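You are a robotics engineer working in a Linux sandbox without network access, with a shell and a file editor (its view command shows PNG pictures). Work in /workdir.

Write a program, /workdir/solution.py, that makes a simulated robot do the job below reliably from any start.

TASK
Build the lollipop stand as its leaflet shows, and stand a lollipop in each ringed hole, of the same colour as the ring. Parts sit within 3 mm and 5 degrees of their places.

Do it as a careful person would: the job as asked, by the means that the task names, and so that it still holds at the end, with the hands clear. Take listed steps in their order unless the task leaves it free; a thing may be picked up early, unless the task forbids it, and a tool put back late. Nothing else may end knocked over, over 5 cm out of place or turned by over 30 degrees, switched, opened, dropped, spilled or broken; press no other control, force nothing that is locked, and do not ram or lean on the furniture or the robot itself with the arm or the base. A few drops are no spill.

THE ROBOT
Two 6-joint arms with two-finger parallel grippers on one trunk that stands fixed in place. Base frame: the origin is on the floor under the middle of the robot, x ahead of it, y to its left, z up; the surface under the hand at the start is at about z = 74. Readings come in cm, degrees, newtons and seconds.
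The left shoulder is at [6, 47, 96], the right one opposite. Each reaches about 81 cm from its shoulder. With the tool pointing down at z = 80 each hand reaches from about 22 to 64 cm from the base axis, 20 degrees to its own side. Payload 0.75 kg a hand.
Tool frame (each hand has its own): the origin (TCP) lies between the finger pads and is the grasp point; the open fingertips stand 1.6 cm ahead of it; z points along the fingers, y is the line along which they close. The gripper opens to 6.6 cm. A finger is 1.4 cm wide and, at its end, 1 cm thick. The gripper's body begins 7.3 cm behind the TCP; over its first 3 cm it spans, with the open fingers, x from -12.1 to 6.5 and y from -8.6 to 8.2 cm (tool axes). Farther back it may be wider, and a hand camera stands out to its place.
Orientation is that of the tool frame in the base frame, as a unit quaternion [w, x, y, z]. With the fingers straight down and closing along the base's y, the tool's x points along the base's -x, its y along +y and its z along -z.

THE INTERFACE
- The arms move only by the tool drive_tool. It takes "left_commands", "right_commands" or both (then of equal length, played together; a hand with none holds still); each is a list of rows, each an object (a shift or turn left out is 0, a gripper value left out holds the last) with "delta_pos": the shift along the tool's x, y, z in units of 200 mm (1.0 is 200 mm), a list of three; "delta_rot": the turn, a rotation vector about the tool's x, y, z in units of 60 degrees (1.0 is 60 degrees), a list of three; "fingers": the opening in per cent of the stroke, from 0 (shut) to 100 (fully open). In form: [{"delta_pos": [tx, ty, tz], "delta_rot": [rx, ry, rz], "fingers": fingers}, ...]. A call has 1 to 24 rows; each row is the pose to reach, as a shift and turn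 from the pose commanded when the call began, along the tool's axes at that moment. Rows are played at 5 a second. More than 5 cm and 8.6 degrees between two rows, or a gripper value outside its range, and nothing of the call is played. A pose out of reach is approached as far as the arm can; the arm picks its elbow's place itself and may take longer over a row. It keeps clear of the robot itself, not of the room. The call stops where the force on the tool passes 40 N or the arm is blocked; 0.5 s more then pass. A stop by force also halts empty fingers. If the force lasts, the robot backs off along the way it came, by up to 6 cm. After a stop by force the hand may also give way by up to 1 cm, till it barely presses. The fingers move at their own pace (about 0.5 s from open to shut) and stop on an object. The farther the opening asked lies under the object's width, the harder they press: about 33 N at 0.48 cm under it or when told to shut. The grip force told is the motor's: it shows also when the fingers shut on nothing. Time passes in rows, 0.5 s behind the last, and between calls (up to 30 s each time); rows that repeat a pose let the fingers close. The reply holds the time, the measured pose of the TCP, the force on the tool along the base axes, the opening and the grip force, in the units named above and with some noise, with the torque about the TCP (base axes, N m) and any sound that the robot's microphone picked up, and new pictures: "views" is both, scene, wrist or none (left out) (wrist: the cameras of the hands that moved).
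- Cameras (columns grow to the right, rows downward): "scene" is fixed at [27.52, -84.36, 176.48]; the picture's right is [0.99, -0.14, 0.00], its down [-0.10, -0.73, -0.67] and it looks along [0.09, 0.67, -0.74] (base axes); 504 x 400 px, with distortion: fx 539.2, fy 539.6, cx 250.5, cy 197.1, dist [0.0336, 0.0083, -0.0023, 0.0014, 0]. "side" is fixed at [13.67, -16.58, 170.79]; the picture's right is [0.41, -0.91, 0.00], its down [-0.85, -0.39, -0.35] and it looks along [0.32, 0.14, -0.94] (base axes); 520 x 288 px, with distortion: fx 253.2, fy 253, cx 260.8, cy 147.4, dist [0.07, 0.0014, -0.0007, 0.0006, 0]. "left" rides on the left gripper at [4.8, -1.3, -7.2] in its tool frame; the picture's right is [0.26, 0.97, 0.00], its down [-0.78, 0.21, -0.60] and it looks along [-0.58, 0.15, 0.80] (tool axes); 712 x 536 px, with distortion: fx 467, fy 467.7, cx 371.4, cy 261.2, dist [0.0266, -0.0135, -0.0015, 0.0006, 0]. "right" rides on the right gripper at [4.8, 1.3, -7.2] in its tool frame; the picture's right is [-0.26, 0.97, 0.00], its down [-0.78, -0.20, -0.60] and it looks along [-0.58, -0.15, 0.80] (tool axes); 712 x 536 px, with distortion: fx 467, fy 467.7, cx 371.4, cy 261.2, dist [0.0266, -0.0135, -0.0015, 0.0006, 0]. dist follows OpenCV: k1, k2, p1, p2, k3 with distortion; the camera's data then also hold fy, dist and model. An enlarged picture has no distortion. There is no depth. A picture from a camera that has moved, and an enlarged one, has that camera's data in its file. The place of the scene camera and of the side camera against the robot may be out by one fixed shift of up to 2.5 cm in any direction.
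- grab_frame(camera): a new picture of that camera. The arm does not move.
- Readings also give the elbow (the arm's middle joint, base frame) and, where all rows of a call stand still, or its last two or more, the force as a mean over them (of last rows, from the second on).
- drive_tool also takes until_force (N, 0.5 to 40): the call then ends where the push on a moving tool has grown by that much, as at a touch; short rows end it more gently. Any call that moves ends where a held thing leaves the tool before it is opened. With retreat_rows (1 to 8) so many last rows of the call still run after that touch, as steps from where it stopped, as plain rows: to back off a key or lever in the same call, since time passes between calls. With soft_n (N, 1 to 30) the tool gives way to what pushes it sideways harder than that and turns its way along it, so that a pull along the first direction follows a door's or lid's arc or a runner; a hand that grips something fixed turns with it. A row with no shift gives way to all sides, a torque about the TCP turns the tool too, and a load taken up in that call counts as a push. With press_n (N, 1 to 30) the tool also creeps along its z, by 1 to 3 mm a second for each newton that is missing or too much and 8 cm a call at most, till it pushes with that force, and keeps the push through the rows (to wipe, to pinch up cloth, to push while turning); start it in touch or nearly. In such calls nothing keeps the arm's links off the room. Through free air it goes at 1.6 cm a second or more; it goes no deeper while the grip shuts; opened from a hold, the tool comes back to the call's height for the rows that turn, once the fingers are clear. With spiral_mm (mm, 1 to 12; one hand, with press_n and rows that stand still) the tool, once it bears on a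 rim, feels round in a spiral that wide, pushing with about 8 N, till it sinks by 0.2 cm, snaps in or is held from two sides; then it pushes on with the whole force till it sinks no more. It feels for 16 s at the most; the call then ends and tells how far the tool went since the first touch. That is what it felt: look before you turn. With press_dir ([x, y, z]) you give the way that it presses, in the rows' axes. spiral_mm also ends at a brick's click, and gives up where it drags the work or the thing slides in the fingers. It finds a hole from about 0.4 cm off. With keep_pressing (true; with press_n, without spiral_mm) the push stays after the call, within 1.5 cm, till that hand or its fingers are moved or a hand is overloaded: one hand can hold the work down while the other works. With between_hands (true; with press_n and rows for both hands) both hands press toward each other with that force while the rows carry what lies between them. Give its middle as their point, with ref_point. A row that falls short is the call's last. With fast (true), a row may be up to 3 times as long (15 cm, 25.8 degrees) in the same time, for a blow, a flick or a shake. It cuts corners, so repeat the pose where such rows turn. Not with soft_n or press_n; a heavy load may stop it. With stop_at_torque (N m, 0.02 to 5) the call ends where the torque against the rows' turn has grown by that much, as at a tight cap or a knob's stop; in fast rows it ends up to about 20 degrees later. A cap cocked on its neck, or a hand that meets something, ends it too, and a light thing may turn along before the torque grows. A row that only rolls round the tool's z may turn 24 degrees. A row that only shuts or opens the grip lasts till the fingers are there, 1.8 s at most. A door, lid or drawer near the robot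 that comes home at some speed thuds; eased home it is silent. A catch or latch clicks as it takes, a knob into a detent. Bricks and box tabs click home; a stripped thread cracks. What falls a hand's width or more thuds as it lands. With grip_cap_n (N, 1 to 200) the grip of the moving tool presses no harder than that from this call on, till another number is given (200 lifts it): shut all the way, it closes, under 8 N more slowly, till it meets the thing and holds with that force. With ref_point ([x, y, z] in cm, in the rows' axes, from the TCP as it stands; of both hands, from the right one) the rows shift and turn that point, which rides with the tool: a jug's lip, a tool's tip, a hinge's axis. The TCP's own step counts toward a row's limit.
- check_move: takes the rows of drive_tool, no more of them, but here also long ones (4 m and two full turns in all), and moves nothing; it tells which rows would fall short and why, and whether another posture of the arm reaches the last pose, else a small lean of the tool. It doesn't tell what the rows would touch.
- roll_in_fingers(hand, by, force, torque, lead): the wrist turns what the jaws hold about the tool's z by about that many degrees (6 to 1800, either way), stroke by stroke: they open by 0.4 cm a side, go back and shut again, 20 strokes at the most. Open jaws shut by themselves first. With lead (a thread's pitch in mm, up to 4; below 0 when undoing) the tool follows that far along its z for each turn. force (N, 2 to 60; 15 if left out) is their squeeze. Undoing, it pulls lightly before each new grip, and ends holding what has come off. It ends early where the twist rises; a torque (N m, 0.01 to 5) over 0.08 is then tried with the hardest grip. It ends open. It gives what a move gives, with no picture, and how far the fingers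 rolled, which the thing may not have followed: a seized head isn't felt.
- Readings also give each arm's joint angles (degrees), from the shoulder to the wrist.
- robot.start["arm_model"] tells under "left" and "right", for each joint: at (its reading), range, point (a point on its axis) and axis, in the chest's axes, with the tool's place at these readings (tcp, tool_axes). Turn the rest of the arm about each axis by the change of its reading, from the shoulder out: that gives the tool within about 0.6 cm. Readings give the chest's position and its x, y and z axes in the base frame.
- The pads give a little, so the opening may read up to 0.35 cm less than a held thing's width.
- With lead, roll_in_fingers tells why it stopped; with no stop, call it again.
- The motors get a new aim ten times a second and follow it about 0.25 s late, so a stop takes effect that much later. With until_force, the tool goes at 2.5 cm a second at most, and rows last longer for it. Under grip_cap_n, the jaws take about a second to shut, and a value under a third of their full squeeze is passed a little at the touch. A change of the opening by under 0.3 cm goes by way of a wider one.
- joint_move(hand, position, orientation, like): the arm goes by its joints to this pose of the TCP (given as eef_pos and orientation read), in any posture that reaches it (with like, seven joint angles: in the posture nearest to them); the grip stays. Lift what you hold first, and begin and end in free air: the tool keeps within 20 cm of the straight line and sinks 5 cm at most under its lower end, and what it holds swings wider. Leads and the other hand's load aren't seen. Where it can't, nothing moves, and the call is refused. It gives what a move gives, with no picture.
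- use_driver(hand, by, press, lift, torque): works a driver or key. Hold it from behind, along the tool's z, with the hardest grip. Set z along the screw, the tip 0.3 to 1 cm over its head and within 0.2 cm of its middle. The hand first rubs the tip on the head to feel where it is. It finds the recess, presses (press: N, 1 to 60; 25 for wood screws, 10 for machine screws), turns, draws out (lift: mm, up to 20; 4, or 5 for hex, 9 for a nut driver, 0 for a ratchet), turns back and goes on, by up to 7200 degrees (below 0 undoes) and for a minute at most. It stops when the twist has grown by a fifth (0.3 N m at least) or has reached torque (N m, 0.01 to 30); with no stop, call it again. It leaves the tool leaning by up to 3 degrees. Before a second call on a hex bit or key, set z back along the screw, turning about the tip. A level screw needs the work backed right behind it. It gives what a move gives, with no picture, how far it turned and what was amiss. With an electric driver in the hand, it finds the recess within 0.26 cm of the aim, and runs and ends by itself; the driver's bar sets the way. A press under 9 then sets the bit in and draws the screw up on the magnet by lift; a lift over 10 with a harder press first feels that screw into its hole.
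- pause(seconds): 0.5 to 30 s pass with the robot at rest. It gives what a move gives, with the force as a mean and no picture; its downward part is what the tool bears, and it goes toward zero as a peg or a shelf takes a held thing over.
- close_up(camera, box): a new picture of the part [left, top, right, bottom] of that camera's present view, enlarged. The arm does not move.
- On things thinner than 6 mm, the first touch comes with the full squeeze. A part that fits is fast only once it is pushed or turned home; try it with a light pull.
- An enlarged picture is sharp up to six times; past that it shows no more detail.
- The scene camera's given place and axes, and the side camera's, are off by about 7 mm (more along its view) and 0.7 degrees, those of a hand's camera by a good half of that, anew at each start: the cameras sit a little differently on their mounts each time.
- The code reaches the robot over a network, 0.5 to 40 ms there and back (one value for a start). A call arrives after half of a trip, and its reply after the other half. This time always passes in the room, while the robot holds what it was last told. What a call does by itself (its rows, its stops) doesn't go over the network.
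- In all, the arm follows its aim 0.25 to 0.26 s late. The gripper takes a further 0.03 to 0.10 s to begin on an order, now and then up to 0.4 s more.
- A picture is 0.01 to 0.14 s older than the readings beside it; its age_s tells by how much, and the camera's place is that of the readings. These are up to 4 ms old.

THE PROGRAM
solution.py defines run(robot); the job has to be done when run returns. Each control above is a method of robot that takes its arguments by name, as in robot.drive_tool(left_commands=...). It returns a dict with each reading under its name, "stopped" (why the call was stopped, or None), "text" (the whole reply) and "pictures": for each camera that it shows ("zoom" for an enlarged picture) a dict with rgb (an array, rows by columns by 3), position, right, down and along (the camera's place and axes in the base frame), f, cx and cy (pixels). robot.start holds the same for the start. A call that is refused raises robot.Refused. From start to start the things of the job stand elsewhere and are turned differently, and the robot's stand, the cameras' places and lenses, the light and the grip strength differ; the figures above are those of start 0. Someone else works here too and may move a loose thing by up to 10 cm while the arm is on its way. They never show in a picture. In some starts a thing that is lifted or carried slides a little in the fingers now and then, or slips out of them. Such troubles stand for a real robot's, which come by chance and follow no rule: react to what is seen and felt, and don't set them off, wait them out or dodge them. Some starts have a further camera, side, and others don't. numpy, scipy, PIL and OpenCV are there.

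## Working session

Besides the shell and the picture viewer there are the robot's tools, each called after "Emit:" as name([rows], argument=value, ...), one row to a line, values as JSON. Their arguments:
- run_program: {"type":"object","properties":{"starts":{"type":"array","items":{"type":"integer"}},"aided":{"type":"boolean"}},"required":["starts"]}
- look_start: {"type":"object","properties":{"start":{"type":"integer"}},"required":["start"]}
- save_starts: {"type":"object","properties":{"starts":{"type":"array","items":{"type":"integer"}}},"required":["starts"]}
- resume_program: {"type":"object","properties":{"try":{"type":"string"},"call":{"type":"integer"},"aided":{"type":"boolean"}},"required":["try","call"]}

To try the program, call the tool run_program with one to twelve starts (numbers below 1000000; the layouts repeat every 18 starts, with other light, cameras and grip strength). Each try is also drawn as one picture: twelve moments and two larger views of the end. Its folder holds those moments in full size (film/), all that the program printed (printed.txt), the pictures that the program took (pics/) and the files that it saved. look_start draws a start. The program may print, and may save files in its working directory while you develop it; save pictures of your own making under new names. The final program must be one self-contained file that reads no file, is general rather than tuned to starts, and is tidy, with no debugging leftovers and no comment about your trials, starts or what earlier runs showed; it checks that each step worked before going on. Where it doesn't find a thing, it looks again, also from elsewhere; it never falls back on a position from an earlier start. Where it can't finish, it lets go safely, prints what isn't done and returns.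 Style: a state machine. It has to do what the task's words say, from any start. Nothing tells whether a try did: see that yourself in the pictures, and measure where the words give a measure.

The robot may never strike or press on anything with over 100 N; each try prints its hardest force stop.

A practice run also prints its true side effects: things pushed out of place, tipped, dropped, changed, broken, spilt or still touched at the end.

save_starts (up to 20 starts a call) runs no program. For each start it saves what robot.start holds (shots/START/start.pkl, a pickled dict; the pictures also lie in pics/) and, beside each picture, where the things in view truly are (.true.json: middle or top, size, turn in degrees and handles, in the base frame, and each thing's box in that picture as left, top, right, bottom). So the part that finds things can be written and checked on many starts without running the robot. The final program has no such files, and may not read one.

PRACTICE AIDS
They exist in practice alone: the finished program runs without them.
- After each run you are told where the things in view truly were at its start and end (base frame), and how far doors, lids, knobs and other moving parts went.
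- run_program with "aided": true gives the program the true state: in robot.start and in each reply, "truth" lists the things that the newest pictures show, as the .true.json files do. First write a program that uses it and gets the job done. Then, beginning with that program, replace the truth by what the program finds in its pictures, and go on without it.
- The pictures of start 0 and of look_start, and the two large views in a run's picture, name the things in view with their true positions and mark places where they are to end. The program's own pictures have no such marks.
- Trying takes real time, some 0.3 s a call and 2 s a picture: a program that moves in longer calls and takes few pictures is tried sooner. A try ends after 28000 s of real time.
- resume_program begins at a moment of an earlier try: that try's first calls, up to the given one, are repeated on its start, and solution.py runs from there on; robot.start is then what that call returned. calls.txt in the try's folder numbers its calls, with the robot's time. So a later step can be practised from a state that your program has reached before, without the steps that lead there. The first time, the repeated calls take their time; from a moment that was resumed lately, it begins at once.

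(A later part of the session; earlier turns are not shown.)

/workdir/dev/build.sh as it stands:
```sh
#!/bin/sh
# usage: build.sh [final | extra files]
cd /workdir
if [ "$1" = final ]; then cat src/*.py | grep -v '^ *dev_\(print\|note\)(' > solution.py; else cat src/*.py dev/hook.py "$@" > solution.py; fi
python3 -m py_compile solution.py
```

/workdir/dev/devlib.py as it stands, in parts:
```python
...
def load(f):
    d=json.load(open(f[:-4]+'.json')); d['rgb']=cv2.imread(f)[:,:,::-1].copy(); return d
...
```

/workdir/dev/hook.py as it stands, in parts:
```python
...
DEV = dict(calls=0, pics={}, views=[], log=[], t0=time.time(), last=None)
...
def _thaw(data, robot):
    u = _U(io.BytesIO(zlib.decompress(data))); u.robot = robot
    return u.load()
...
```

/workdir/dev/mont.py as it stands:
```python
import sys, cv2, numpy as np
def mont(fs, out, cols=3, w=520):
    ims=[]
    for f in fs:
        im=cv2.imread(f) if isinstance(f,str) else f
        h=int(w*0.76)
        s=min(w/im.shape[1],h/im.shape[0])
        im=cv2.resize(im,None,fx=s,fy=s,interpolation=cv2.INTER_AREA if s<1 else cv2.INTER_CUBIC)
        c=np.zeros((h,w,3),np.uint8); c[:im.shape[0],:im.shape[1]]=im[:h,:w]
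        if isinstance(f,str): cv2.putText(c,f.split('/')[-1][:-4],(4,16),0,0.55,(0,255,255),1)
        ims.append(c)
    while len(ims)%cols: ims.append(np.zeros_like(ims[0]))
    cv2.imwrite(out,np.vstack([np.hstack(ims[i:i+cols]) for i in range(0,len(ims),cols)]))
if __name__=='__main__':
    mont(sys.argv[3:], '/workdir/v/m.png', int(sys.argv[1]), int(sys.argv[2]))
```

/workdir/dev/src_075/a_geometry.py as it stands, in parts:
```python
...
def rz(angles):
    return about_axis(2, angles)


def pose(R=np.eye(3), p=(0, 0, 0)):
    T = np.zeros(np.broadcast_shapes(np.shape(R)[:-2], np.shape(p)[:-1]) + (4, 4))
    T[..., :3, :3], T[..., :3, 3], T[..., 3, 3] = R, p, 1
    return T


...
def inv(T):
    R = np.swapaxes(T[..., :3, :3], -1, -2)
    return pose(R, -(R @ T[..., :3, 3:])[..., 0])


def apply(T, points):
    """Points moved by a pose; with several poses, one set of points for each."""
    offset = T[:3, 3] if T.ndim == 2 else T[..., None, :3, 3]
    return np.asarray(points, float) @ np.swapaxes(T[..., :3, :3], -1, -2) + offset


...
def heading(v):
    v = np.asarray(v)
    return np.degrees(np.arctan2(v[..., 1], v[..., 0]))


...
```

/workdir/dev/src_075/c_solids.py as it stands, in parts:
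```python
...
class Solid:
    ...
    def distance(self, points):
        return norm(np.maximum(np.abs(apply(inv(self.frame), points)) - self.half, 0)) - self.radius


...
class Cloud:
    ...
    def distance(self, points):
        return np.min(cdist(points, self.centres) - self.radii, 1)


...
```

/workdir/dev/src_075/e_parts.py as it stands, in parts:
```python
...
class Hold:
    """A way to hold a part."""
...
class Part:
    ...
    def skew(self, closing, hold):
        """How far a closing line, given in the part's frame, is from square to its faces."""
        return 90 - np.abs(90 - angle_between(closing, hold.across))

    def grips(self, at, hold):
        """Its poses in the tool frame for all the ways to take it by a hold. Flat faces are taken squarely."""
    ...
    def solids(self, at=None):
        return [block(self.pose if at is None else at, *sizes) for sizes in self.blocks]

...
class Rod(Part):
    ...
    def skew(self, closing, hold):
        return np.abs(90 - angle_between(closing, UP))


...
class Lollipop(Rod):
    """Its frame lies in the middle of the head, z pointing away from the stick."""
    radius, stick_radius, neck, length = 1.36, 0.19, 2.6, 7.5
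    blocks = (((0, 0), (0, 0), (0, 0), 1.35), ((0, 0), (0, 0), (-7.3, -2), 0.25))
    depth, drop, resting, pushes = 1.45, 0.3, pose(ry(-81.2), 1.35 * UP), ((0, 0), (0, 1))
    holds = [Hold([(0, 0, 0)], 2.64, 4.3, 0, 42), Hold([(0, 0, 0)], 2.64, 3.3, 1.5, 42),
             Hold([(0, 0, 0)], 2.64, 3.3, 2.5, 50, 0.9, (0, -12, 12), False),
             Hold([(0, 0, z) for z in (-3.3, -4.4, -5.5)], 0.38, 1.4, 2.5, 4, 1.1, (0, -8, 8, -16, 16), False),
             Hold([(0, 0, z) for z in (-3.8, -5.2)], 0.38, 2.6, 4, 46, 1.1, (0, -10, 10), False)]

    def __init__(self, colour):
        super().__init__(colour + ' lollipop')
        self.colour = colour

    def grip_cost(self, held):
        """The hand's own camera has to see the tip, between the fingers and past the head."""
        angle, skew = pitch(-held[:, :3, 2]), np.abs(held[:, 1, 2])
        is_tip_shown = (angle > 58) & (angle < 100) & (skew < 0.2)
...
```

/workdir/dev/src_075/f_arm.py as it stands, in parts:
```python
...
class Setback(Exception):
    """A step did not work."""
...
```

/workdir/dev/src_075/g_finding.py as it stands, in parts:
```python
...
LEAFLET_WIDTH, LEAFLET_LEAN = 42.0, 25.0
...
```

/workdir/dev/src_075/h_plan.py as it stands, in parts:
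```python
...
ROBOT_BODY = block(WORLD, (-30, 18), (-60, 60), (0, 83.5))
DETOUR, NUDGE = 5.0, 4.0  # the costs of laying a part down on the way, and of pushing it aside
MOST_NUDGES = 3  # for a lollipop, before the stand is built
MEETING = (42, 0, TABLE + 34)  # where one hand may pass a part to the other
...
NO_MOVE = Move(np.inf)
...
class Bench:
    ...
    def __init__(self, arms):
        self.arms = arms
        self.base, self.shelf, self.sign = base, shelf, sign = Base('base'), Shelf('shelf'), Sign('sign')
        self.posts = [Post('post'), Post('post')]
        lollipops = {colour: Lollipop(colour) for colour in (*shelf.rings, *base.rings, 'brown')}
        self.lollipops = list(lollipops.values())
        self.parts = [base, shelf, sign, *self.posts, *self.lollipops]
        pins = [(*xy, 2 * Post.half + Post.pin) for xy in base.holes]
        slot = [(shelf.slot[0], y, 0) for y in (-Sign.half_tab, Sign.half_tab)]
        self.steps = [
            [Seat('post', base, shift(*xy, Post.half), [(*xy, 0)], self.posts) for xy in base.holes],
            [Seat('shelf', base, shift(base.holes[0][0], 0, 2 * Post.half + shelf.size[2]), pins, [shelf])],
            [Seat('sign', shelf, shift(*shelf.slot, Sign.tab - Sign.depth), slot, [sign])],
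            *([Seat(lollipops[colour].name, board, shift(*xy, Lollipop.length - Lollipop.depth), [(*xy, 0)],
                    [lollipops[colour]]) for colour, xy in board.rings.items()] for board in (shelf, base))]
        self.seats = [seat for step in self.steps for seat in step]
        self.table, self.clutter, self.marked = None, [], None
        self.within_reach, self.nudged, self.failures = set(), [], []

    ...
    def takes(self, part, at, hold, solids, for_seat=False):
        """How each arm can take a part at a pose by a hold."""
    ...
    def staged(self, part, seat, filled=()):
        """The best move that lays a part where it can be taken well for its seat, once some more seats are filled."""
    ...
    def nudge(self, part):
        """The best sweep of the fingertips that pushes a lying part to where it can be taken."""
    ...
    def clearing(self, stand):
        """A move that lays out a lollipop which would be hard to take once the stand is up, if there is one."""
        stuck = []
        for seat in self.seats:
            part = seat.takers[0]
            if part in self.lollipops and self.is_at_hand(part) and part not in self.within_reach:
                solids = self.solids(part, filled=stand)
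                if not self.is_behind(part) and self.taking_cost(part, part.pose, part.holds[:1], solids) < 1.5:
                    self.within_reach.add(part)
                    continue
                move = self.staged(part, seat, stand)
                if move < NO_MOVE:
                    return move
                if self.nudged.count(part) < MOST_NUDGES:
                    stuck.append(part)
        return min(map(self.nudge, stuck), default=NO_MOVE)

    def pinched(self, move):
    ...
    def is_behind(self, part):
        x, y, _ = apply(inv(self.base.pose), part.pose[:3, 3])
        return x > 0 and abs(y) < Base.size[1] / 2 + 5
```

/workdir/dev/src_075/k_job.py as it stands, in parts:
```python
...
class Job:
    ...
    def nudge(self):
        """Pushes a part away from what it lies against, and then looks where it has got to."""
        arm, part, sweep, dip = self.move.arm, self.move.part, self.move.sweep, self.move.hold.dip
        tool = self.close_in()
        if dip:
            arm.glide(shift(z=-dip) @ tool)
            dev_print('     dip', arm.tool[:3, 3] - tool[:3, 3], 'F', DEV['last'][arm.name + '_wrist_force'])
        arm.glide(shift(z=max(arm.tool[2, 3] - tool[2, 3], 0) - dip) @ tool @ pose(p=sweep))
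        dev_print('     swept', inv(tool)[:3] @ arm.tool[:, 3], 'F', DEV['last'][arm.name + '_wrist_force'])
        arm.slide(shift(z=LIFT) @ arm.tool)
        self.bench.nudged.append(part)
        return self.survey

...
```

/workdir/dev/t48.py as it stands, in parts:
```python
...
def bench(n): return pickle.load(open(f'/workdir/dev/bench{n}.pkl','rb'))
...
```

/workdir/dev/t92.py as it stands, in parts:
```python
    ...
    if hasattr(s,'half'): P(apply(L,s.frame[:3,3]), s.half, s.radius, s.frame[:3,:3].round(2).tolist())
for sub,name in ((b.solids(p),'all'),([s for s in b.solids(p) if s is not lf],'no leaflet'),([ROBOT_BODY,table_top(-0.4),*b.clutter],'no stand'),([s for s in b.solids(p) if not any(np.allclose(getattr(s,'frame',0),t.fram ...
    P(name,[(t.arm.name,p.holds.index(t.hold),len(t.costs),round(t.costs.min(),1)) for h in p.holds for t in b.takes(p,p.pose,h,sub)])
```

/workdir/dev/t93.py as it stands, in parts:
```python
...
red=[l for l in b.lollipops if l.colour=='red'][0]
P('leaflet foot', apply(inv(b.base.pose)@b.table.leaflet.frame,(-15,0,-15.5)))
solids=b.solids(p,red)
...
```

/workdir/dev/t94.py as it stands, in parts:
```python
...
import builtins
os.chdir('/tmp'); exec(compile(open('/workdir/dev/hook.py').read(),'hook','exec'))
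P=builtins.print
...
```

```bash
cd /workdir/dev; cat > t96.py <<'EOF'
from devlib import *
import builtins, time
os.chdir('/tmp'); exec(compile(open('/workdir/dev/hook.py').read(),'hook','exec'))
P=builtins.print
S=pickle.load(open('/workdir/runs/077_start402/states.pkl','rb'))
k,name,data=[s for s in S if s[1]=='choose' and s[0]==47][0]
job,_=_thaw(data,None); b=job.bench
p=[l for l in b.lollipops if l.colour=='red'][0]
L=inv(b.base.pose)
P('base',b.base.pose[:3,3],heading(b.base.pose[:3,0]))
P('head',apply(L,p.pose[:3,3]),'stick',L[:3,:3]@-p.pose[:3,2])
lf=b.table.leaflet; P('leaflet foot', apply(L@lf.frame,[(-lf.half[0],0,-lf.half[2])]), 'LEAN', LEAFLET_LEAN, 'dist head', lf.distance(p.pose[None,:3,3]))
F=pickle.load(open('/workdir/runs/077_start402/fits.pkl','rb'))
for f in F:
    if f['name']=='red lollipop': P(f['call'],f['state'],f['pose'][:3,3],-f['pose'][:3,2])
stand=[s for s in b.seats if s.part is None and s.takers[0] not in b.lollipops]
seat=[s for s in b.seats if p in s.takers][0]
p0=p.pose.copy()
for dx,dy,a in ((0,0,0),(0.2,0,0),(0.4,0,0),(0.7,0,0),(-0.3,0,0),(-0.6,0,0),(0.3,0,5),(0.3,0,-5)):
    p.pose=pose(rz(a)@p0[:3,:3],p0[:3,3]+[dx,dy,0])
    t=time.time()
    tk=[(t.arm.name,p.holds.index(t.hold),len(t.costs),round(t.costs.min(),1)) for h in p.holds for t in b.takes(p,p.pose,h,b.solids(p))]
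    st=b.staged(p,seat,stand); n=b.nudge(p)
    P((dx,dy,a),'gap',lf.distance(p.pose[None,:3,3]).round(2),tk,'staged',round(st.cost,1),'nudge',round(n.cost,1),None if n.sweep is None else n.sweep, '%.1fs'%(time.time()-t))
EOF
python3 t96.py
```

```text
base [47.74  1.25 76.65] -0.2600490743626775
head [14.09 -0.3  -1.25] stick [-0.98 -0.13 -0.16]
leaflet foot [[16.5  -0.   -2.65]] LEAN 25.0 dist head [2.78]
48 approach [61.87  0.88 75.37] [-0.98 -0.14 -0.16]
49 approach [61.85  0.85 75.32] [-0.98 -0.14 -0.16]
72 approach [61.51  0.42 75.35] [-0.98 -0.12 -0.15]
74 approach [61.57  0.48 75.36] [-0.98 -0.11 -0.15]
75 approach [61.55  0.49 75.39] [-0.98 -0.11 -0.15]
(0, 0, 0) gap [2.78] [] staged inf nudge 22.0 [ 0.  -1.5 -0. ] 0.9s
(0.2, 0, 0) gap [2.59] [('right', 4, 2, np.float64(7.9)), ('left', 4, 1, np.float64(7.9))] staged 14.4 nudge 22.7 [ 0.  -1.5 -0. ] 0.8s
(0.4, 0, 0) gap [2.41] [('right', 4, 2, np.float64(7.8)), ('left', 4, 1, np.float64(7.7))] staged 14.3 nudge inf None 0.7s
(0.7, 0, 0) gap [2.14] [('right', 4, 1, np.float64(7.6)), ('left', 4, 1, np.float64(7.6))] staged 14.1 nudge inf None 0.7s
(-0.3, 0, 0) gap [3.05] [('left', 4, 1, np.float64(7.5))] staged 14.5 nudge 24.3 [-0.   1.5  0. ] 0.9s
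(-0.6, 0, 0) gap [3.32] [] staged inf nudge 23.3 [-0.   1.5  0. ] 0.9s
(0.3, 0, 5) gap [2.5] [('right', 3, 2, np.float64(6.4)), ('right', 4, 3, np.float64(7.7))] staged 13.1 nudge inf None 0.7s
(0.3, 0, -5) gap [2.5] [('right', 4, 1, np.float64(8.1)), ('left', 4, 3, np.float64(7.5))] staged 14.5 nudge inf None 0.7s
```

```bash
cd /workdir/dev; cat > t97.py <<'EOF'
exec(open('/workdir/dev/t96.py').read().split("for dx,dy,a")[0].replace("P(","(lambda *a:0)("))
solids=b.solids(p)
names={id(ROBOT_BODY):'body',id(lf):'leaflet'}
def report(hold):
    helds=p.grips(p.pose,hold); tools=p.pose@inv(helds)
    for arm in b.arms:
        out={}
        for label,sub in (('all',solids),('no leaflet',[s for s in solids if s is not lf]),('no base',[s for s in solids if not (hasattr(s,'half') and np.allclose(s.frame,b.base.solids()[0].frame))]),('table only',solids[:2])):
            tk=[t for t in b.takes(p,p.pose,hold,sub) if t.arm is arm]
            out[label]=(len(tk[0].costs),round(float(tk[0].costs.min()),1)) if tk else 0
        P(arm.name,len(helds),out)
for i,h in enumerate(p.holds): P('hold',i); report(h)
dense=Hold([(0,0,z) for z in (-3.3,-3.8,-4.5,-5.2,-5.9)],0.38,2.6,4,46,1.1,(0,-5,5,-10,10,-15,15),False)
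P('dense'); report(dense)
for t in b.takes(p,p.pose,dense,solids):
    T=p.pose@inv(t.helds)
    for x,c,h in sorted(zip(T,t.costs,t.helds),key=lambda e:e[1])[:10]:
        P(t.arm.name,round(c,1),'z',x[:3,2],'y',x[:3,1],'pt',(inv(h)@[0,0,1.1,1])[2].round(1),'skew',p.skew(h[1,:3],dense).round(0))
EOF
python3 t97.py
```

```text
hold 0
right 666 {'all': 0, 'no leaflet': 0, 'no base': 0, 'table only': 0}
left 666 {'all': 0, 'no leaflet': 0, 'no base': 0, 'table only': 0}
hold 1
right 666 {'all': 0, 'no leaflet': 0, 'no base': 0, 'table only': 0}
left 666 {'all': 0, 'no leaflet': 0, 'no base': 0, 'table only': 0}
hold 2
right 2366 {'all': 0, 'no leaflet': 0, 'no base': 0, 'table only': 0}
left 2366 {'all': 0, 'no leaflet': 0, 'no base': (8, 6.7), 'table only': (8, 6.7)}
hold 3
right 894 {'all': 0, 'no leaflet': 0, 'no base': (18, 6.0), 'table only': (18, 6.0)}
left 894 {'all': 0, 'no leaflet': 0, 'no base': 0, 'table only': 0}
hold 4
right 4132 {'all': 0, 'no leaflet': 0, 'no base': (66, 6.7), 'table only': (69, 6.7)}
left 4132 {'all': 0, 'no leaflet': 0, 'no base': (47, 6.8), 'table only': (49, 6.8)}
dense
right 24530 {'all': (8, 7.5), 'no leaflet': (8, 7.5), 'no base': (391, 6.7), 'table only': (407, 6.7)}
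left 24530 {'all': (4, 7.4), 'no leaflet': (4, 7.4), 'no base': (288, 6.8), 'table only': (299, 6.8)}
right 7.5 z [ 0.44  0.42 -0.8 ] y [-0.54  0.83  0.14] pt -3.3 skew 24.0
right 7.7 z [ 0.5   0.34 -0.8 ] y [-0.39  0.91  0.14] pt -3.3 skew 14.0
right 7.7 z [ 0.47  0.41 -0.78] y [-0.43  0.88  0.21] pt -3.3 skew 16.0
right 7.7 z [ 0.47  0.41 -0.78] y [-0.43  0.88  0.21] pt -3.8 skew 16.0
right 7.8 z [ 0.53  0.33 -0.78] y [-0.27  0.94  0.21] pt -3.3 skew 7.0
right 7.9 z [ 0.41  0.4  -0.82] y [-0.42  0.88  0.22] pt -3.8 skew 15.0
right 8.1 z [ 0.48  0.32 -0.82] y [-0.26  0.94  0.22] pt -3.8 skew 6.0
right 8.1 z [ 0.41  0.42 -0.81] y [-0.64  0.76  0.07] pt -3.3 skew 32.0
left 7.4 z [ 0.53 -0.3  -0.8 ] y [ 0.32  0.94 -0.14] pt -3.3 skew 24.0
left 7.7 z [ 0.55 -0.29 -0.78] y [ 0.2   0.96 -0.21] pt -3.3 skew 16.0
left 7.9 z [ 0.5  -0.28 -0.82] y [ 0.18  0.96 -0.22] pt -3.8 skew 15.0
left 8.0 z [ 0.51 -0.31 -0.81] y [ 0.43  0.9  -0.07] pt -3.3 skew 32.0
```

```bash
cd /workdir/dev; cat > t98.py <<'EOF'
exec(open('/workdir/dev/t96.py').read().split("for dx,dy,a")[0].replace("P(","(lambda *a:0)("))
rng=np.random.default_rng(1)
V={'h3':p.holds[3],'h4':p.holds[4],
 'A':Hold([(0,0,z) for z in (-3.4,-3.8,-4.5)],0.38,2.2,5,30,1.1,(-15,-10,-5,5,10,15),False),
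 'B':Hold([(0,0,z) for z in (-3.4,-4.5)],0.38,2.2,5,30,1.1,(-15,-10,-5,5,10,15),False),
 'C':Hold([(0,0,z) for z in (-3.5,)],0.38,2.0,5,24,1.1,(-16,-12,-8,-4,4,8,12,16),False),
 'D':Hold([(0,0,z) for z in (-3.5,-4.5)],0.38,2.0,5,24,1.1,(-18,-14,-10,-5,5,10,14,18),False)}
res={k:[] for k in V}; res['nudge']=[]; T={k:0 for k in V}
for i in range(30):
    dx,dy,a=rng.normal(0,[0.35,0.4,4]); p.pose=pose(rz(a)@p0[:3,:3],p0[:3,3]+[dx,dy,0])
    for k,h in V.items():
        t=time.time(); res[k].append(sum(len(t.costs) for t in b.takes(p,p.pose,h,b.solids(p)))); T[k]+=time.time()-t
    res['nudge'].append(int(b.nudge(p)<NO_MOVE))
for k in res: P(k,np.array(res[k]),round(T.get(k,0)/30,2))
EOF
python3 t98.py
```

```text
h3 [0 0 0 0 0 0 1 0 0 0 0 0 1 0 1 0 0 0 1 0 0 0 0 0 0 0 1 0 0 0] 0.01
h4 [1 1 1 2 1 3 2 0 0 1 2 1 2 0 1 2 3 1 3 1 1 1 2 2 1 4 1 1 4 0] 0.04
A [13 10 11 15 15 17 13  9  9 13 13  8 18 13 14 11 15 14 22 14 13 14 21 12 11 22 18 11 20 13] 0.11
B [ 9  7  6  9 10 11  7  6  9  8  7  4 12  9  9  7  9  9 15  9 10  9 13  8  7 15 13  8 12  8] 0.08
C [ 8  8  8  6  7  8  9  9  2 10  5  3 10 11 10  9  8  8 10 10 11  8 12  8  7  6  8  8  6  8] 0.04
D [10  9 11 12 13  9 10  9  8 10  4  1 17 10 11 12 10 11 16 12 13 10 16 11 11 14 13 11 11  9] 0.07
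nudge [1 1 1 1 1 1 1 1 1 1 0 0 0 0 0 1 1 1 0 0 1 1 1 1 1 0 1 0 1 1] 0.0
```

```bash
cd /workdir; for f in runs/07[0-5]*/log.txt runs/06[5-9]*/log.txt; do s=$(echo $f | sed 's/.*start//; s/\/.*//'); grep "approach (.*lollipop" $f | grep "nudge\|'h[34]'" | sed "s/.*approach (//; s/ lollipop//; s/array(.*\]), //; s/nudge.*/nudge/" | tr -d "'\n" | sed "s/^/L$((s%18)) $s: /; s/$/\n/"; done | sort -V | cut -c1-200 | head -60
```

```text
L2 218: pink, left, 8.8, nudge
L2 236: pink, left, 8.8, nudge
L2 290: pink, left, 8.8, nudge
L2 362: pink, left, 8.6, nudge
L3 219: purple, left, 9.9, h3)
L3 291: purple, left, 9.9, h3)
L3 363: purple, left, 10.0, h3)
L3 381: purple, left, 10.0, h3)
L4 382: blue, left, 9.5, h3)
L5 221: purple, left, 8.9, nudge
L5 293: purple, left, 9.0, nudge
L6 294: red, left, 22.1, nudgered, right, 12.9, h3)
L9 297: blue, left, 9.5, h3)purple, left, 10.6, h3)
L9 315: blue, left, 9.9, h3)purple, left, 11.0, h3)
L9 333: blue, left, 11.3, h3)purple, left, 11.0, h3)
L9 351: blue, left, 10.8, h3)purple, left, 11.1, h3)
L11 227: pink, right, 13.2, h3)yellow, left, 10.0, h3)
L11 245: yellow, left, 10.2, h3)pink, left, 5.3, nudge
L11 281: yellow, left, 10.4, h3)pink, left, 5.2, nudge
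L11 299: yellow, left, 10.0, h3)pink, left, 5.3, nudgepink, left, 10.1, h3)
L11 317: yellow, left, 10.1, h3)pink, left, 5.3, nudge
L11 335: pink, right, 12.5, h3)yellow, left, 10.0, h3)
L11 353: yellow, left, 10.0, h3)pink, left, 5.3, nudge
L11 371: yellow, left, 10.1, h3)pink, left, 5.4, nudgepink, right, 11.2, h3)
L13 211: purple, left, 9.5, nudge
L13 229: purple, left, 9.6, nudge
L13 247: purple, left, 9.6, nudge
L13 283: purple, left, 9.9, nudgepurple, left, 9.9, nudge
L13 373: purple, left, 9.6, nudgepurple, left, 10.0, nudge
L17 215: green, right, 9.9, h3)orange, left, 6.5, nudgeorange, left, 6.8, nudge
L17 233: green, right, 9.9, h3)orange, left, 6.6, nudge
L17 251: green, right, 9.9, h3)orange, left, 6.5, nudge
L17 269: green, right, 10.0, h3)orange, left, 6.5, nudge
L17 287: green, right, 9.9, h3)orange, left, 6.5, nudgeorange, left, 6.1, nudgeorange, left, 7.3, nudge
L17 377: green, right, 9.9, h3)orange, left, 6.5, nudgeorange, left, 6.3, nudge
```

```bash
cd /workdir/dev; cat > t99.py <<'EOF'
from devlib import *
import builtins, time
os.chdir('/tmp'); exec(compile(open('/workdir/dev/hook.py').read(),'hook','exec'))
P=builtins.print
D=Hold([(0,0,z) for z in (-3.5,-4.5)],0.38,2.0,4.5,24,1.1,range(-18,19,4),False)
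for f in sorted(glob.glob('/workdir/runs/07[0-7]*/states.pkl')+glob.glob('/workdir/runs/06[8-9]*/states.pkl')):
    if 'nudge' not in open(f.replace('states.pkl','log.txt')).read(): continue
    S=pickle.load(open(f,'rb'))
    for k,name,data in S:
        if name!='approach': continue
        try: job,_=_thaw(data,None)
        except Exception as e: P(f,'thaw',e); break
        m=job.move; b=job.bench
        if m.action=='nudge' and m.part in b.lollipops:
            s=int(f.split('start')[1].split('/')[0]); p=m.part
            P('L%d'%(s%18),s,k,p.name,'behind',b.is_behind(p),[(t.arm.name,len(t.costs),round(float(t.costs.min()),1)) for t in b.takes(p,p.pose,D,b.solids(p))])
EOF
python3 t99.py | sort -V
```

```text
L2 290 50 pink lollipop behind False []
L2 362 36 pink lollipop behind False []
L5 293 58 purple lollipop behind True []
L6 294 47 red lollipop behind True [('right', 7, 7.9), ('left', 3, 8.0)]
L6 402 47 red lollipop behind True [('right', 6, 8.0), ('left', 4, 8.0)]
L11 281 90 pink lollipop behind False []
L11 299 96 pink lollipop behind False []
L11 317 96 pink lollipop behind False []
L11 353 93 pink lollipop behind False []
L11 371 94 pink lollipop behind False []
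L13 283 48 purple lollipop behind True []
L13 283 71 purple lollipop behind True []
L13 373 48 purple lollipop behind True []
L13 373 74 purple lollipop behind True []
L17 287 73 orange lollipop behind False []
L17 287 95 orange lollipop behind False []
L17 287 116 orange lollipop behind False []
L17 377 72 orange lollipop behind False []
L17 377 95 orange lollipop behind False []
```

```bash
cd /workdir/dev; cat > e77.py <<'EOF'
from sub import sub
import os
os.chdir('/workdir')
sub('src/e_parts.py',
("""             Hold([(0, 0, z) for z in (-3.8, -5.2)], 0.38, 2.6, 4, 46, 1.1, (0, -10, 10), False)]
""","""             Hold([(0, 0, z) for z in (-3.8, -5.2)], 0.38, 2.6, 4, 46, 1.1, (0, -10, 10), False),
             Hold([(0, 0, z) for z in (-3.5, -4.5)], 0.38, 2.0, 4.5, 24, 1.1, tuple(range(-18, 19, 4)), False)]
"""))
sub('src/h_plan.py',
("MOST_NUDGES = 3  # for a lollipop, before the stand is built","MOST_FREEINGS = 5  # tries to get at a hemmed-in lollipop, before the stand is built"),
("self.within_reach, self.nudged, self.failures","self.within_reach, self.freeings, self.failures"),
("""                if self.nudged.count(part) < MOST_NUDGES:
                    stuck.append(part)
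        return min(map(self.nudge, stuck), default=NO_MOVE)
""","""                if self.freeings.count(part) < MOST_FREEINGS:
                    stuck.append(part)
        move, behind = min(map(self.nudge, stuck), default=NO_MOVE), list(filter(self.is_behind, stuck))
        if behind and not move < NO_MOVE:
            self.freeings += behind
            raise Setback(f'the {behind[0].name} behind the base cannot be reached')
        return move
"""))
sub('src/k_job.py',("self.bench.nudged.append(part)","self.bench.freeings.append(part)"))
EOF
PYTHONPATH=. python3 e77.py; cd ..; cat > dev/stop4.py <<'EOF'

def _stop(job, name):
    DEV['rec'] = DEV.get('rec', 0) + (name == 'recover')
    return DEV['rec'] >= 7 or (name == 'approach' and job.move.seat is not None)
DEV['stop'] = _stop
EOF
dev/build.sh dev/stop4.py; grep -n "nudged\|MOST_NUDGES" src/*.py
```

```text
(no output)
```

Emit:
run_program(starts=[420,438,456,474,427,445,419], aided=true)

```text
start 420: the program ran to its end; ended at 160 s after 62 calls; force stops 0; side effects: none; picture: runs/078_start420/film.png
truly, at the start (base frame, cm): stand post middle [37.6, -21.7, 79.5], turned -68.0 degrees; stand post middle [40.1, -28.2, 79.5], turned -68.0 degrees; stand shelf middle [36.1, 2.7, 74.9], turned -94.0 degrees; lollipop sign middle [47.4, -21.6, 80.7], turned -68.0 degrees; purple lollipop middle [55.0, 32.8, 74.9], turned 165.0 degrees; blue lollipop middle [36.2, 34.6, 74.9], turned -96.0 degrees; pink lollipop middle [60.1, 14.7, 75.3], turned -57.0 degrees; red lollipop middle [57.9, 0.8, 74.9], turned 97.0 degrees; yellow lollipop middle [46.3, 33.2, 74.9], turned 58.0 degrees; green lollipop middle [65.7, 31.7, 74.9], turned -125.0 degrees; orange lollipop middle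 [30.6, 28.1, 74.9], turned -32.0 degrees; brown lollipop middle [43.4, 19.7, 78.8], turned -129.0 degrees; stand base middle [46.8, 1.5, 75.3], turned -90.0 degrees; lollipop holder middle [46.8, 23.0, 75.0], turned -90.0 degrees; parts holder middle [43.0, -23.3, 75.0], turned -68.0 degrees; folded orange t-shirt middle [47.0, 49.5, 77.1], turned -89.0 degrees
truly, at the end (base frame, cm): stand post middle [37.6, -21.7, 79.5], turned -68.0 degrees; stand post middle [40.1, -28.2, 79.5], turned -68.0 degrees; stand shelf middle [36.1, 2.7, 74.9], turned -94.0 degrees; lollipop sign middle [47.4, -21.6, 80.7], turned -68.0 degrees; purple lollipop middle [55.0, 32.8, 74.9], turned 165.0 degrees; blue lollipop middle [36.2, 34.6, 74.9], turned -96.0 degrees; pink lollipop middle [30.6, 12.9, 74.9], turned -18.0 degrees; red lollipop middle [34.4, -12.1, 74.9], turned 84.0 degrees; yellow lollipop middle [46.3, 33.2, 74.9], turned 58.0 degrees; green lollipop middle [65.7, 31.7, 74.9], turned -125.0 degrees; orange lollipop middle [30.6, 28.1, 74.9], turned -32.0 degrees; parts holder middle [43.0, -23.3, 75.0], turned -68.0 degrees; stand base middle [46.8, 1.5, 75.3], turned -90.0 degrees; folded orange t-shirt middle [47.0, 49.5, 77.1], turned -89.0 degrees; folded orange t-shirt middle [47.3, 50.0, 75.0], turned -91.0 degrees; brown lollipop middle [43.4, 19.7, 78.8], turned -129.0 degrees
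filled 0
[62 160s] real 126 s, cpu 18 s

start 438: the program ran to its end; ended at 159 s after 62 calls; force stops 0; side effects: none; picture: runs/078_start438/film.png
truly, at the start (base frame, cm): stand post middle [37.5, -21.8, 79.5], turned -68.0 degrees; stand post middle [40.1, -28.3, 79.5], turned -68.0 degrees; stand shelf middle [36.1, 2.7, 74.9], turned -94.0 degrees; lollipop sign middle [47.4, -21.6, 80.7], turned -68.0 degrees; purple lollipop middle [55.0, 32.7, 74.9], turned 165.0 degrees; blue lollipop middle [36.2, 34.6, 74.9], turned -96.0 degrees; pink lollipop middle [60.1, 14.7, 75.3], turned -57.0 degrees; red lollipop middle [57.9, 0.8, 74.9], turned 97.0 degrees; yellow lollipop middle [46.3, 33.2, 74.9], turned 58.0 degrees; green lollipop middle [65.7, 31.7, 74.9], turned -125.0 degrees; orange lollipop middle [30.6, 28.1, 74.9], turned -32.0 degrees; stand base middle [46.8, 1.5, 75.3], turned -90.0 degrees; brown lollipop middle [43.4, 19.7, 78.8], turned -129.0 degrees; parts holder middle [43.0, -23.4, 75.0], turned -68.0 degrees; lollipop holder middle [46.8, 23.0, 75.0], turned -90.0 degrees; folded orange t-shirt middle [47.0, 49.5, 77.1], turned -89.0 degrees
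truly, at the end (base frame, cm): stand post middle [37.5, -21.8, 79.5], turned -68.0 degrees; stand post middle [40.1, -28.3, 79.5], turned -68.0 degrees; stand shelf middle [36.1, 2.7, 74.9], turned -94.0 degrees; lollipop sign middle [47.4, -21.6, 80.7], turned -68.0 degrees; purple lollipop middle [55.0, 32.7, 74.9], turned 165.0 degrees; blue lollipop middle [36.2, 34.6, 74.9], turned -96.0 degrees; pink lollipop middle [30.9, 10.5, 74.9], turned -18.0 degrees; red lollipop middle [34.5, -11.2, 74.9], turned 46.0 degrees; yellow lollipop middle [46.3, 33.2, 74.9], turned 58.0 degrees; green lollipop middle [65.7, 31.7, 74.9], turned -125.0 degrees; orange lollipop middle [30.6, 28.1, 74.9], turned -32.0 degrees; parts holder middle [43.0, -23.4, 75.0], turned -68.0 degrees; stand base middle [46.8, 1.5, 75.3], turned -90.0 degrees; green toffee middle [38.5, -37.5, 75.2], turned -89.0 degrees; folded orange t-shirt middle [47.0, 49.5, 77.1], turned -89.0 degrees; folded orange t-shirt middle [47.3, 49.9, 75.0], turned -91.0 degrees
filled 0
[62 159s] real 128 s, cpu 18 s

start 456: the program ran to its end; ended at 163 s after 63 calls; force stops 0; side effects: none; picture: runs/078_start456/film.png
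truly, at the start (base frame, cm): stand post middle [37.5, -21.8, 79.5], turned -68.0 degrees; stand post middle [40.1, -28.3, 79.5], turned -68.0 degrees; stand shelf middle [36.1, 2.7, 74.9], turned -94.0 degrees; lollipop sign middle [47.4, -21.6, 80.7], turned -68.0 degrees; purple lollipop middle [55.0, 32.7, 74.9], turned 165.0 degrees; blue lollipop middle [36.2, 34.6, 74.9], turned -96.0 degrees; pink lollipop middle [60.1, 14.7, 75.3], turned -57.0 degrees; red lollipop middle [57.9, 0.8, 74.9], turned 97.0 degrees; yellow lollipop middle [46.3, 33.2, 74.9], turned 58.0 degrees; green lollipop middle [65.7, 31.7, 74.9], turned -125.0 degrees; orange lollipop middle [30.6, 28.1, 74.9], turned -32.0 degrees; brown lollipop middle [43.4, 19.7, 78.8], turned -129.0 degrees; lollipop holder middle [46.8, 23.0, 75.0], turned -90.0 degrees; stand base middle [46.8, 1.5, 75.3], turned -90.0 degrees; folded orange t-shirt middle [47.0, 49.5, 77.1], turned -89.0 degrees; folded orange t-shirt middle [47.3, 49.9, 75.0], turned -91.0 degrees
truly, at the end (base frame, cm): stand post middle [37.5, -21.8, 79.5], turned -68.0 degrees; stand post middle [40.1, -28.3, 79.5], turned -68.0 degrees; stand shelf middle [36.1, 2.7, 74.9], turned -94.0 degrees; lollipop sign middle [47.4, -21.6, 80.7], turned -68.0 degrees; purple lollipop middle [55.0, 32.7, 74.9], turned 165.0 degrees; blue lollipop middle [36.2, 34.6, 74.9], turned -96.0 degrees; pink lollipop middle [30.1, 13.3, 74.9], turned -6.0 degrees; red lollipop middle [34.2, -12.4, 74.9], turned 82.0 degrees; yellow lollipop middle [46.3, 33.2, 74.9], turned 58.0 degrees; green lollipop middle [65.7, 31.7, 74.9], turned -125.0 degrees; orange lollipop middle [30.6, 28.1, 74.9], turned -32.0 degrees; parts holder middle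 [43.0, -23.4, 75.0], turned -68.0 degrees; stand base middle [46.8, 1.5, 75.3], turned -90.0 degrees; folded orange t-shirt middle [47.0, 49.5, 77.1], turned -89.0 degrees; purple toffee middle [46.4, -39.0, 75.2], turned -11.0 degrees; purple toffee middle [37.0, -43.0, 75.2], turned 172.0 degrees
filled 0
[63 163s] real 124 s, cpu 18 s

start 474: the program ran to its end; ended at 161 s after 63 calls; force stops 0; side effects: none; picture: runs/078_start474/film.png
truly, at the start (base frame, cm): stand post middle [37.5, -21.8, 79.5], turned -68.0 degrees; stand post middle [40.1, -28.3, 79.5], turned -68.0 degrees; stand shelf middle [36.1, 2.7, 74.9], turned -94.0 degrees; lollipop sign middle [47.4, -21.6, 80.7], turned -68.0 degrees; purple lollipop middle [55.0, 32.7, 74.9], turned 165.0 degrees; blue lollipop middle [36.2, 34.6, 74.9], turned -96.0 degrees; pink lollipop middle [60.1, 14.7, 75.3], turned -57.0 degrees; red lollipop middle [57.9, 0.8, 74.9], turned 97.0 degrees; yellow lollipop middle [46.3, 33.2, 74.9], turned 58.0 degrees; green lollipop middle [65.7, 31.7, 74.9], turned -125.0 degrees; orange lollipop middle [30.6, 28.1, 74.9], turned -32.0 degrees; stand base middle [46.8, 1.5, 75.3], turned -90.0 degrees; brown lollipop middle [43.4, 19.7, 78.8], turned -129.0 degrees; folded orange t-shirt middle [47.0, 49.5, 77.1], turned -89.0 degrees; parts holder middle [43.0, -23.4, 75.0], turned -68.0 degrees; folded orange t-shirt middle [47.3, 49.9, 75.0], turned -91.0 degrees
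truly, at the end (base frame, cm): stand post middle [37.5, -21.8, 79.5], turned -68.0 degrees; stand post middle [40.1, -28.3, 79.5], turned -68.0 degrees; stand shelf middle [36.1, 2.7, 74.9], turned -94.0 degrees; lollipop sign middle [47.4, -21.6, 80.7], turned -68.0 degrees; purple lollipop middle [55.0, 32.7, 74.9], turned 165.0 degrees; blue lollipop middle [36.2, 34.6, 74.9], turned -96.0 degrees; pink lollipop middle [30.2, 16.5, 74.9], turned -177.0 degrees; red lollipop middle [34.2, -11.5, 74.9], turned 63.0 degrees; yellow lollipop middle [46.3, 33.2, 74.9], turned 58.0 degrees; green lollipop middle [65.7, 31.7, 74.9], turned -125.0 degrees; orange lollipop middle [30.6, 28.1, 74.9], turned -32.0 degrees; parts holder middle [43.0, -23.4, 75.0], turned -68.0 degrees; stand base middle [46.8, 1.5, 75.3], turned -90.0 degrees; green toffee middle [38.5, -37.5, 75.2], turned -89.0 degrees; folded orange t-shirt middle [47.0, 49.5, 77.1], turned -89.0 degrees; folded orange t-shirt middle [47.3, 49.9, 75.0], turned -91.0 degrees
filled 0
[63 161s] real 123 s, cpu 18 s

start 427: the program ran to its end; ended at 217 s after 82 calls; force stops 0; side effects: none; picture: runs/078_start427/film.png
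truly, at the start (base frame, cm): stand post middle [33.6, -30.5, 79.5], turned -70.0 degrees; stand post middle [36.0, -37.1, 79.5], turned -70.0 degrees; stand shelf middle [35.3, -4.7, 74.9], turned -94.0 degrees; lollipop sign middle [43.5, -30.7, 80.7], turned -70.0 degrees; purple lollipop middle [60.1, 7.2, 75.3], turned -59.0 degrees; blue lollipop middle [36.5, 23.0, 74.9], turned 81.0 degrees; pink lollipop middle [30.9, 13.3, 74.9], turned -12.0 degrees; red lollipop middle [46.6, 24.4, 74.9], turned -19.0 degrees; yellow lollipop middle [64.4, 17.5, 74.9], turned 104.0 degrees; green lollipop middle [63.5, 26.7, 74.9], turned 164.0 degrees; orange lollipop middle [30.6, 24.2, 74.9], turned 40.0 degrees; brown lollipop middle [43.4, 9.7, 78.8], turned -129.0 degrees; stand base middle [46.8, -8.5, 75.3], turned -90.0 degrees; lollipop holder middle [46.8, 13.0, 75.0], turned -90.0 degrees; parts holder middle [39.0, -32.3, 75.0], turned -70.0 degrees; folded orange t-shirt middle [47.0, 39.5, 77.1], turned -89.0 degrees
truly, at the end (base frame, cm): stand post middle [33.6, -30.5, 79.5], turned -70.0 degrees; stand post middle [36.0, -37.1, 79.5], turned -70.0 degrees; stand shelf middle [35.3, -4.7, 74.9], turned -94.0 degrees; lollipop sign middle [43.5, -30.7, 80.7], turned -70.0 degrees; purple lollipop middle [57.5, 26.4, 74.9], turned -51.0 degrees; blue lollipop middle [36.5, 23.0, 74.9], turned 81.0 degrees; pink lollipop middle [30.9, 13.3, 74.9], turned -12.0 degrees; red lollipop middle [46.6, 24.4, 74.9], turned -19.0 degrees; yellow lollipop middle [30.4, 34.2, 74.9], turned -168.0 degrees; green lollipop middle [63.5, 26.7, 74.9], turned 164.0 degrees; orange lollipop middle [30.6, 24.2, 74.9], turned 40.0 degrees; folded orange t-shirt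 middle [47.0, 39.5, 77.1], turned -89.0 degrees; folded orange t-shirt middle [47.3, 39.9, 75.0], turned -91.0 degrees; lollipop holder middle [46.8, 13.0, 75.0], turned -90.0 degrees; purple toffee middle [37.0, -53.0, 75.2], turned 172.0 degrees; green toffee middle [38.5, -47.5, 75.2], turned -89.0 degrees
filled 0
[82 216s] real 162 s, cpu 30 s

start 445: the program ran to its end; ended at 228 s after 85 calls; force stops 0; side effects: none; picture: runs/078_start445/film.png
truly, at the start (base frame, cm): stand post middle [33.6, -30.5, 79.5], turned -70.0 degrees; stand post middle [36.0, -37.1, 79.5], turned -70.0 degrees; stand shelf middle [35.3, -4.7, 74.9], turned -94.0 degrees; lollipop sign middle [43.5, -30.7, 80.7], turned -70.0 degrees; purple lollipop middle [60.1, 7.2, 75.3], turned -59.0 degrees; blue lollipop middle [36.5, 23.0, 74.9], turned 81.0 degrees; pink lollipop middle [30.9, 13.4, 74.9], turned -12.0 degrees; red lollipop middle [46.6, 24.4, 74.9], turned -19.0 degrees; yellow lollipop middle [64.4, 17.5, 74.9], turned 104.0 degrees; green lollipop middle [63.5, 26.8, 74.9], turned 164.0 degrees; orange lollipop middle [30.6, 24.2, 74.9], turned 40.0 degrees; brown lollipop middle [43.4, 9.7, 78.8], turned -129.0 degrees; lollipop holder middle [46.8, 13.0, 75.0], turned -90.0 degrees; stand base middle [46.8, -8.5, 75.3], turned -90.0 degrees; folded orange t-shirt middle [47.0, 39.5, 77.1], turned -89.0 degrees; folded orange t-shirt middle [47.3, 40.0, 75.0], turned -91.0 degrees
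truly, at the end (base frame, cm): stand post middle [33.6, -30.5, 79.5], turned -70.0 degrees; stand post middle [36.0, -37.1, 79.5], turned -70.0 degrees; stand shelf middle [35.3, -4.7, 74.9], turned -94.0 degrees; lollipop sign middle [43.5, -30.7, 80.7], turned -70.0 degrees; purple lollipop middle [57.7, 26.7, 74.9], turned -51.0 degrees; blue lollipop middle [36.5, 23.0, 74.9], turned 81.0 degrees; pink lollipop middle [30.9, 13.4, 74.9], turned -12.0 degrees; red lollipop middle [46.6, 24.4, 74.9], turned -19.0 degrees; yellow lollipop middle [30.9, 32.8, 74.9], turned 29.0 degrees; green lollipop middle [63.5, 26.8, 74.9], turned 164.0 degrees; orange lollipop middle [30.6, 24.2, 74.9], turned 40.0 degrees; lollipop holder middle [46.7, 13.1, 75.0], turned -90.0 degrees; folded orange t-shirt middle [47.8, 40.0, 77.1], turned -87.0 degrees; folded orange t-shirt middle [47.8, 40.2, 75.0], turned -90.0 degrees; brown lollipop middle [43.4, 9.8, 78.8], turned -129.0 degrees; purple toffee middle [37.0, -53.0, 75.2], turned 172.0 degrees
filled 0
[85 228s] real 170 s, cpu 32 s

start 419: the program ran to its end; ended at 295 s after 109 calls; force stops 0; side effects: none; picture: runs/078_start419/film.png
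truly, at the start (base frame, cm): stand post middle [38.3, -19.1, 79.5], turned -95.0 degrees; stand post middle [37.6, -26.1, 79.5], turned -95.0 degrees; stand shelf middle [35.0, 1.1, 74.9], turned -99.0 degrees; lollipop sign middle [47.1, -23.5, 80.7], turned -95.0 degrees; purple lollipop middle [50.8, 16.2, 74.9], turned 81.0 degrees; blue lollipop middle [30.7, 31.0, 74.9], turned -133.0 degrees; pink lollipop middle [53.9, 31.0, 74.9], turned -106.0 degrees; red lollipop middle [63.8, 30.7, 74.9], turned 79.0 degrees; yellow lollipop middle [59.6, 8.3, 74.9], turned -172.0 degrees; green lollipop middle [57.4, -0.8, 74.9], turned -146.0 degrees; orange lollipop middle [42.8, 32.1, 74.9], turned -126.0 degrees; brown lollipop middle [43.4, 19.7, 78.8], turned -129.0 degrees; stand base middle [46.8, 1.5, 75.3], turned -90.0 degrees; parts holder middle [42.4, -23.0, 75.0], turned -95.0 degrees; lollipop holder middle [46.8, 23.0, 75.0], turned -90.0 degrees; folded orange t-shirt middle [47.0, 49.5, 77.1], turned -89.0 degrees
truly, at the end (base frame, cm): stand post middle [38.3, -19.1, 79.5], turned -95.0 degrees; stand post middle [37.6, -26.1, 79.5], turned -95.0 degrees; stand shelf middle [35.0, 1.1, 74.9], turned -99.0 degrees; lollipop sign middle [47.1, -23.5, 80.7], turned -95.0 degrees; purple lollipop middle [30.5, 5.6, 74.9], turned -2.0 degrees; blue lollipop middle [30.7, 31.0, 74.9], turned -133.0 degrees; pink lollipop middle [53.9, 31.0, 74.9], turned -106.0 degrees; red lollipop middle [63.8, 30.7, 74.9], turned 79.0 degrees; yellow lollipop middle [60.6, 36.3, 74.9], turned -70.0 degrees; green lollipop middle [30.3, 15.3, 74.9], turned -10.0 degrees; orange lollipop middle [42.8, 32.1, 74.9], turned -126.0 degrees; stand base middle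 [46.8, 1.5, 75.3], turned -90.0 degrees; brown lollipop middle [43.4, 19.7, 78.8], turned -129.0 degrees; lollipop holder middle [46.8, 23.0, 75.0], turned -90.0 degrees; green toffee middle [38.5, -53.1, 75.2], turned -106.0 degrees; green toffee middle [37.1, -48.1, 75.2], turned 77.0 degrees
filled 0
[109 296s] real 218 s, cpu 47 s
```

```bash
cd /workdir; for f in runs/078*/log.txt; do echo "== $f"; grep "approach\|Setback\|gap\|miss" $f | cut -c1-150 | tr '\n' '|' | sed 's/  */ /g; s/lollipop//g; s/array//g' | cut -c1-900; echo; done; dev/build.sh final; awk 'length>120' solution.py; grep -n "dev_\|DEV" solution.py; cp solution.py dev/final_079.py; cp -r src dev/src_079
```

```text
== runs/078_start419/log.txt
[35 87s] approach ('green ', 'left', 11.3, ([30.11, 12.55]), 'h2')| miss [ 0.02 -0.02 0.06] F [-5.3, 4.4, 1.1]| gap 2.52|[47 126s] approach ('yellow ', 'left', 7.4, ([57.54, 35.14]), 'h0')| miss [-0.13 -0.01 -0.04] F [-4.5, 3.8, 1.0]| gap 2.65|[59 153s] approach ('purple ', 'left', 8.5, ([56.18, 13.8 ]), 'nudge[ 0. -3.5 -0. ]')| miss [ 0.01 0.02 -0.03] F [-4.2, 3.3, 1.1]|[96 247s] approach ('purple ', 'left', 10.1, ([30.12, 2.55]), 'h3')| miss [0.1 0.11 0. ] F [-3.9, 3.5, 1.0]| gap 0.31|[109 296s] approach ('post', 'right', 1.6, 'seat', 'h0')|

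== runs/078_start420/log.txt
[36 86s] approach ('pink ', 'left', 6.8, ([30.75, 9.83]), 'h0')| miss [ 0.03 -0.03 0.17] F [-4.8, 3.0, 0.7]| gap 2.6|[48 126s] approach ('red ', 'right', 14.4, ([ 38.13, -12.71]), 'h5')| miss [0.16 0.18 0.52] F [1.5, 1.7, -1.1]| gap 0.29|[62 160s] approach ('post', 'right', 1.7, 'seat', 'h0')|

== runs/078_start427/log.txt
[36 89s] approach ('purple ', 'left', 10.3, ([56.56, 3.24]), 'nudge[ 0. -3.5 -0. ]')| miss [0. 0.01 0.12] F [-3.6, 2.9, 1.1]|[60 159s] approach ('purple ', 'left', 12.4, ([55.05, 25.03]), 'h2')| miss [-0.08 0.01 0.13] F [-5.2, 5.5, 4.5]| gap 2.51|[71 192s] approach ('yellow ', 'left', 10.0, ([29.93, 37.28]), 'h0')| miss [-0.05 0.1 -0.16] F [-3.2, 2.5, 1.5]| gap 2.52|[82 216s] approach ('post', 'right', 0.6, 'seat', 'h0')|

== runs/078_start438/log.txt
[37 86s] approach ('pink ', 'left', 6.8, ([30.75, 7.35]), 'h0')| miss [ 0.01 -0.02 -0.01] F [-3.5, 3.3, 1.6]| gap 2.56|[49 126s] approach ('red ', 'right', 14.7, ([ 38.15, -12.69]), 'h5')| miss [-0.03 0.19 0.43] F [-7.7, -5.3, 6.0]| gap 0.28|[62 159s] approach ('post', 'right', 1.7, 'seat', 'h0')|

== runs/078_start445/log.txt
[35 86s] approach ('yellow ', 'left', 9.1, ([32.63, 29.91]), 'h0')| miss [ 0.04 -0.1 0.11] F [-5.1, 2.9, 1.5]| gap 2.58|[48 126s] approach ('purple ', 'left', 9.7, ([57.65, 4.12]), 'nudge[-0. -2.3 0. ]')| miss [-0.03 0.04 -0.01] F [-3.3, 2.6, 0.9]|[70 181s] approach ('purple ', 'left', 12.4, ([30.38, -0.23]), 'h2')|[72 199s] approach ('purple ', 'left', 13.2, ([55.16, 24.99]), 'h2')| miss [ 0.06 -0.14 0.14] F [2.4, -3.7, 3.0]| gap 2.51|[85 228s] approach ('post', 'right', 0.6, 'seat', 'h0')|

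== runs/078_start456/log.txt
[35 84s] approach ('pink ', 'left', 6.9, ([30.74, 9.83]), 'h0')| miss [ 0.07 -0.14 0.11] F [-3.4, 2.0, 2.6]| gap 2.55|[47 124s] approach ('red ', 'left', 14.6, ([30.7 , -0.17]), 'h4')|[48 128s] approach ('red ', 'right', 14.6, ([ 38.15, -12.7 ]), 'h5')| miss [0.1 0.22 0.44] F [-0.4, -1.2, -0.2]| gap 0.27|[63 163s] approach ('post', 'right', 1.7, 'seat', 'h0')|

== runs/078_start474/log.txt
[36 87s] approach ('pink ', 'left', 7.4, ([30.79, 19.84]), 'h0')| miss [-0.05 -0.02 0.18] F [-3.2, 2.6, 0.8]| gap 2.59|[49 128s] approach ('red ', 'right', 14.8, ([ 38.1, -12.7]), 'h5')| miss [ 0.04 -0.04 0.42] F [2.4, 2.7, 2.0]| gap 0.29|[63 161s] approach ('post', 'right', 1.7, 'seat', 'h0')|
```

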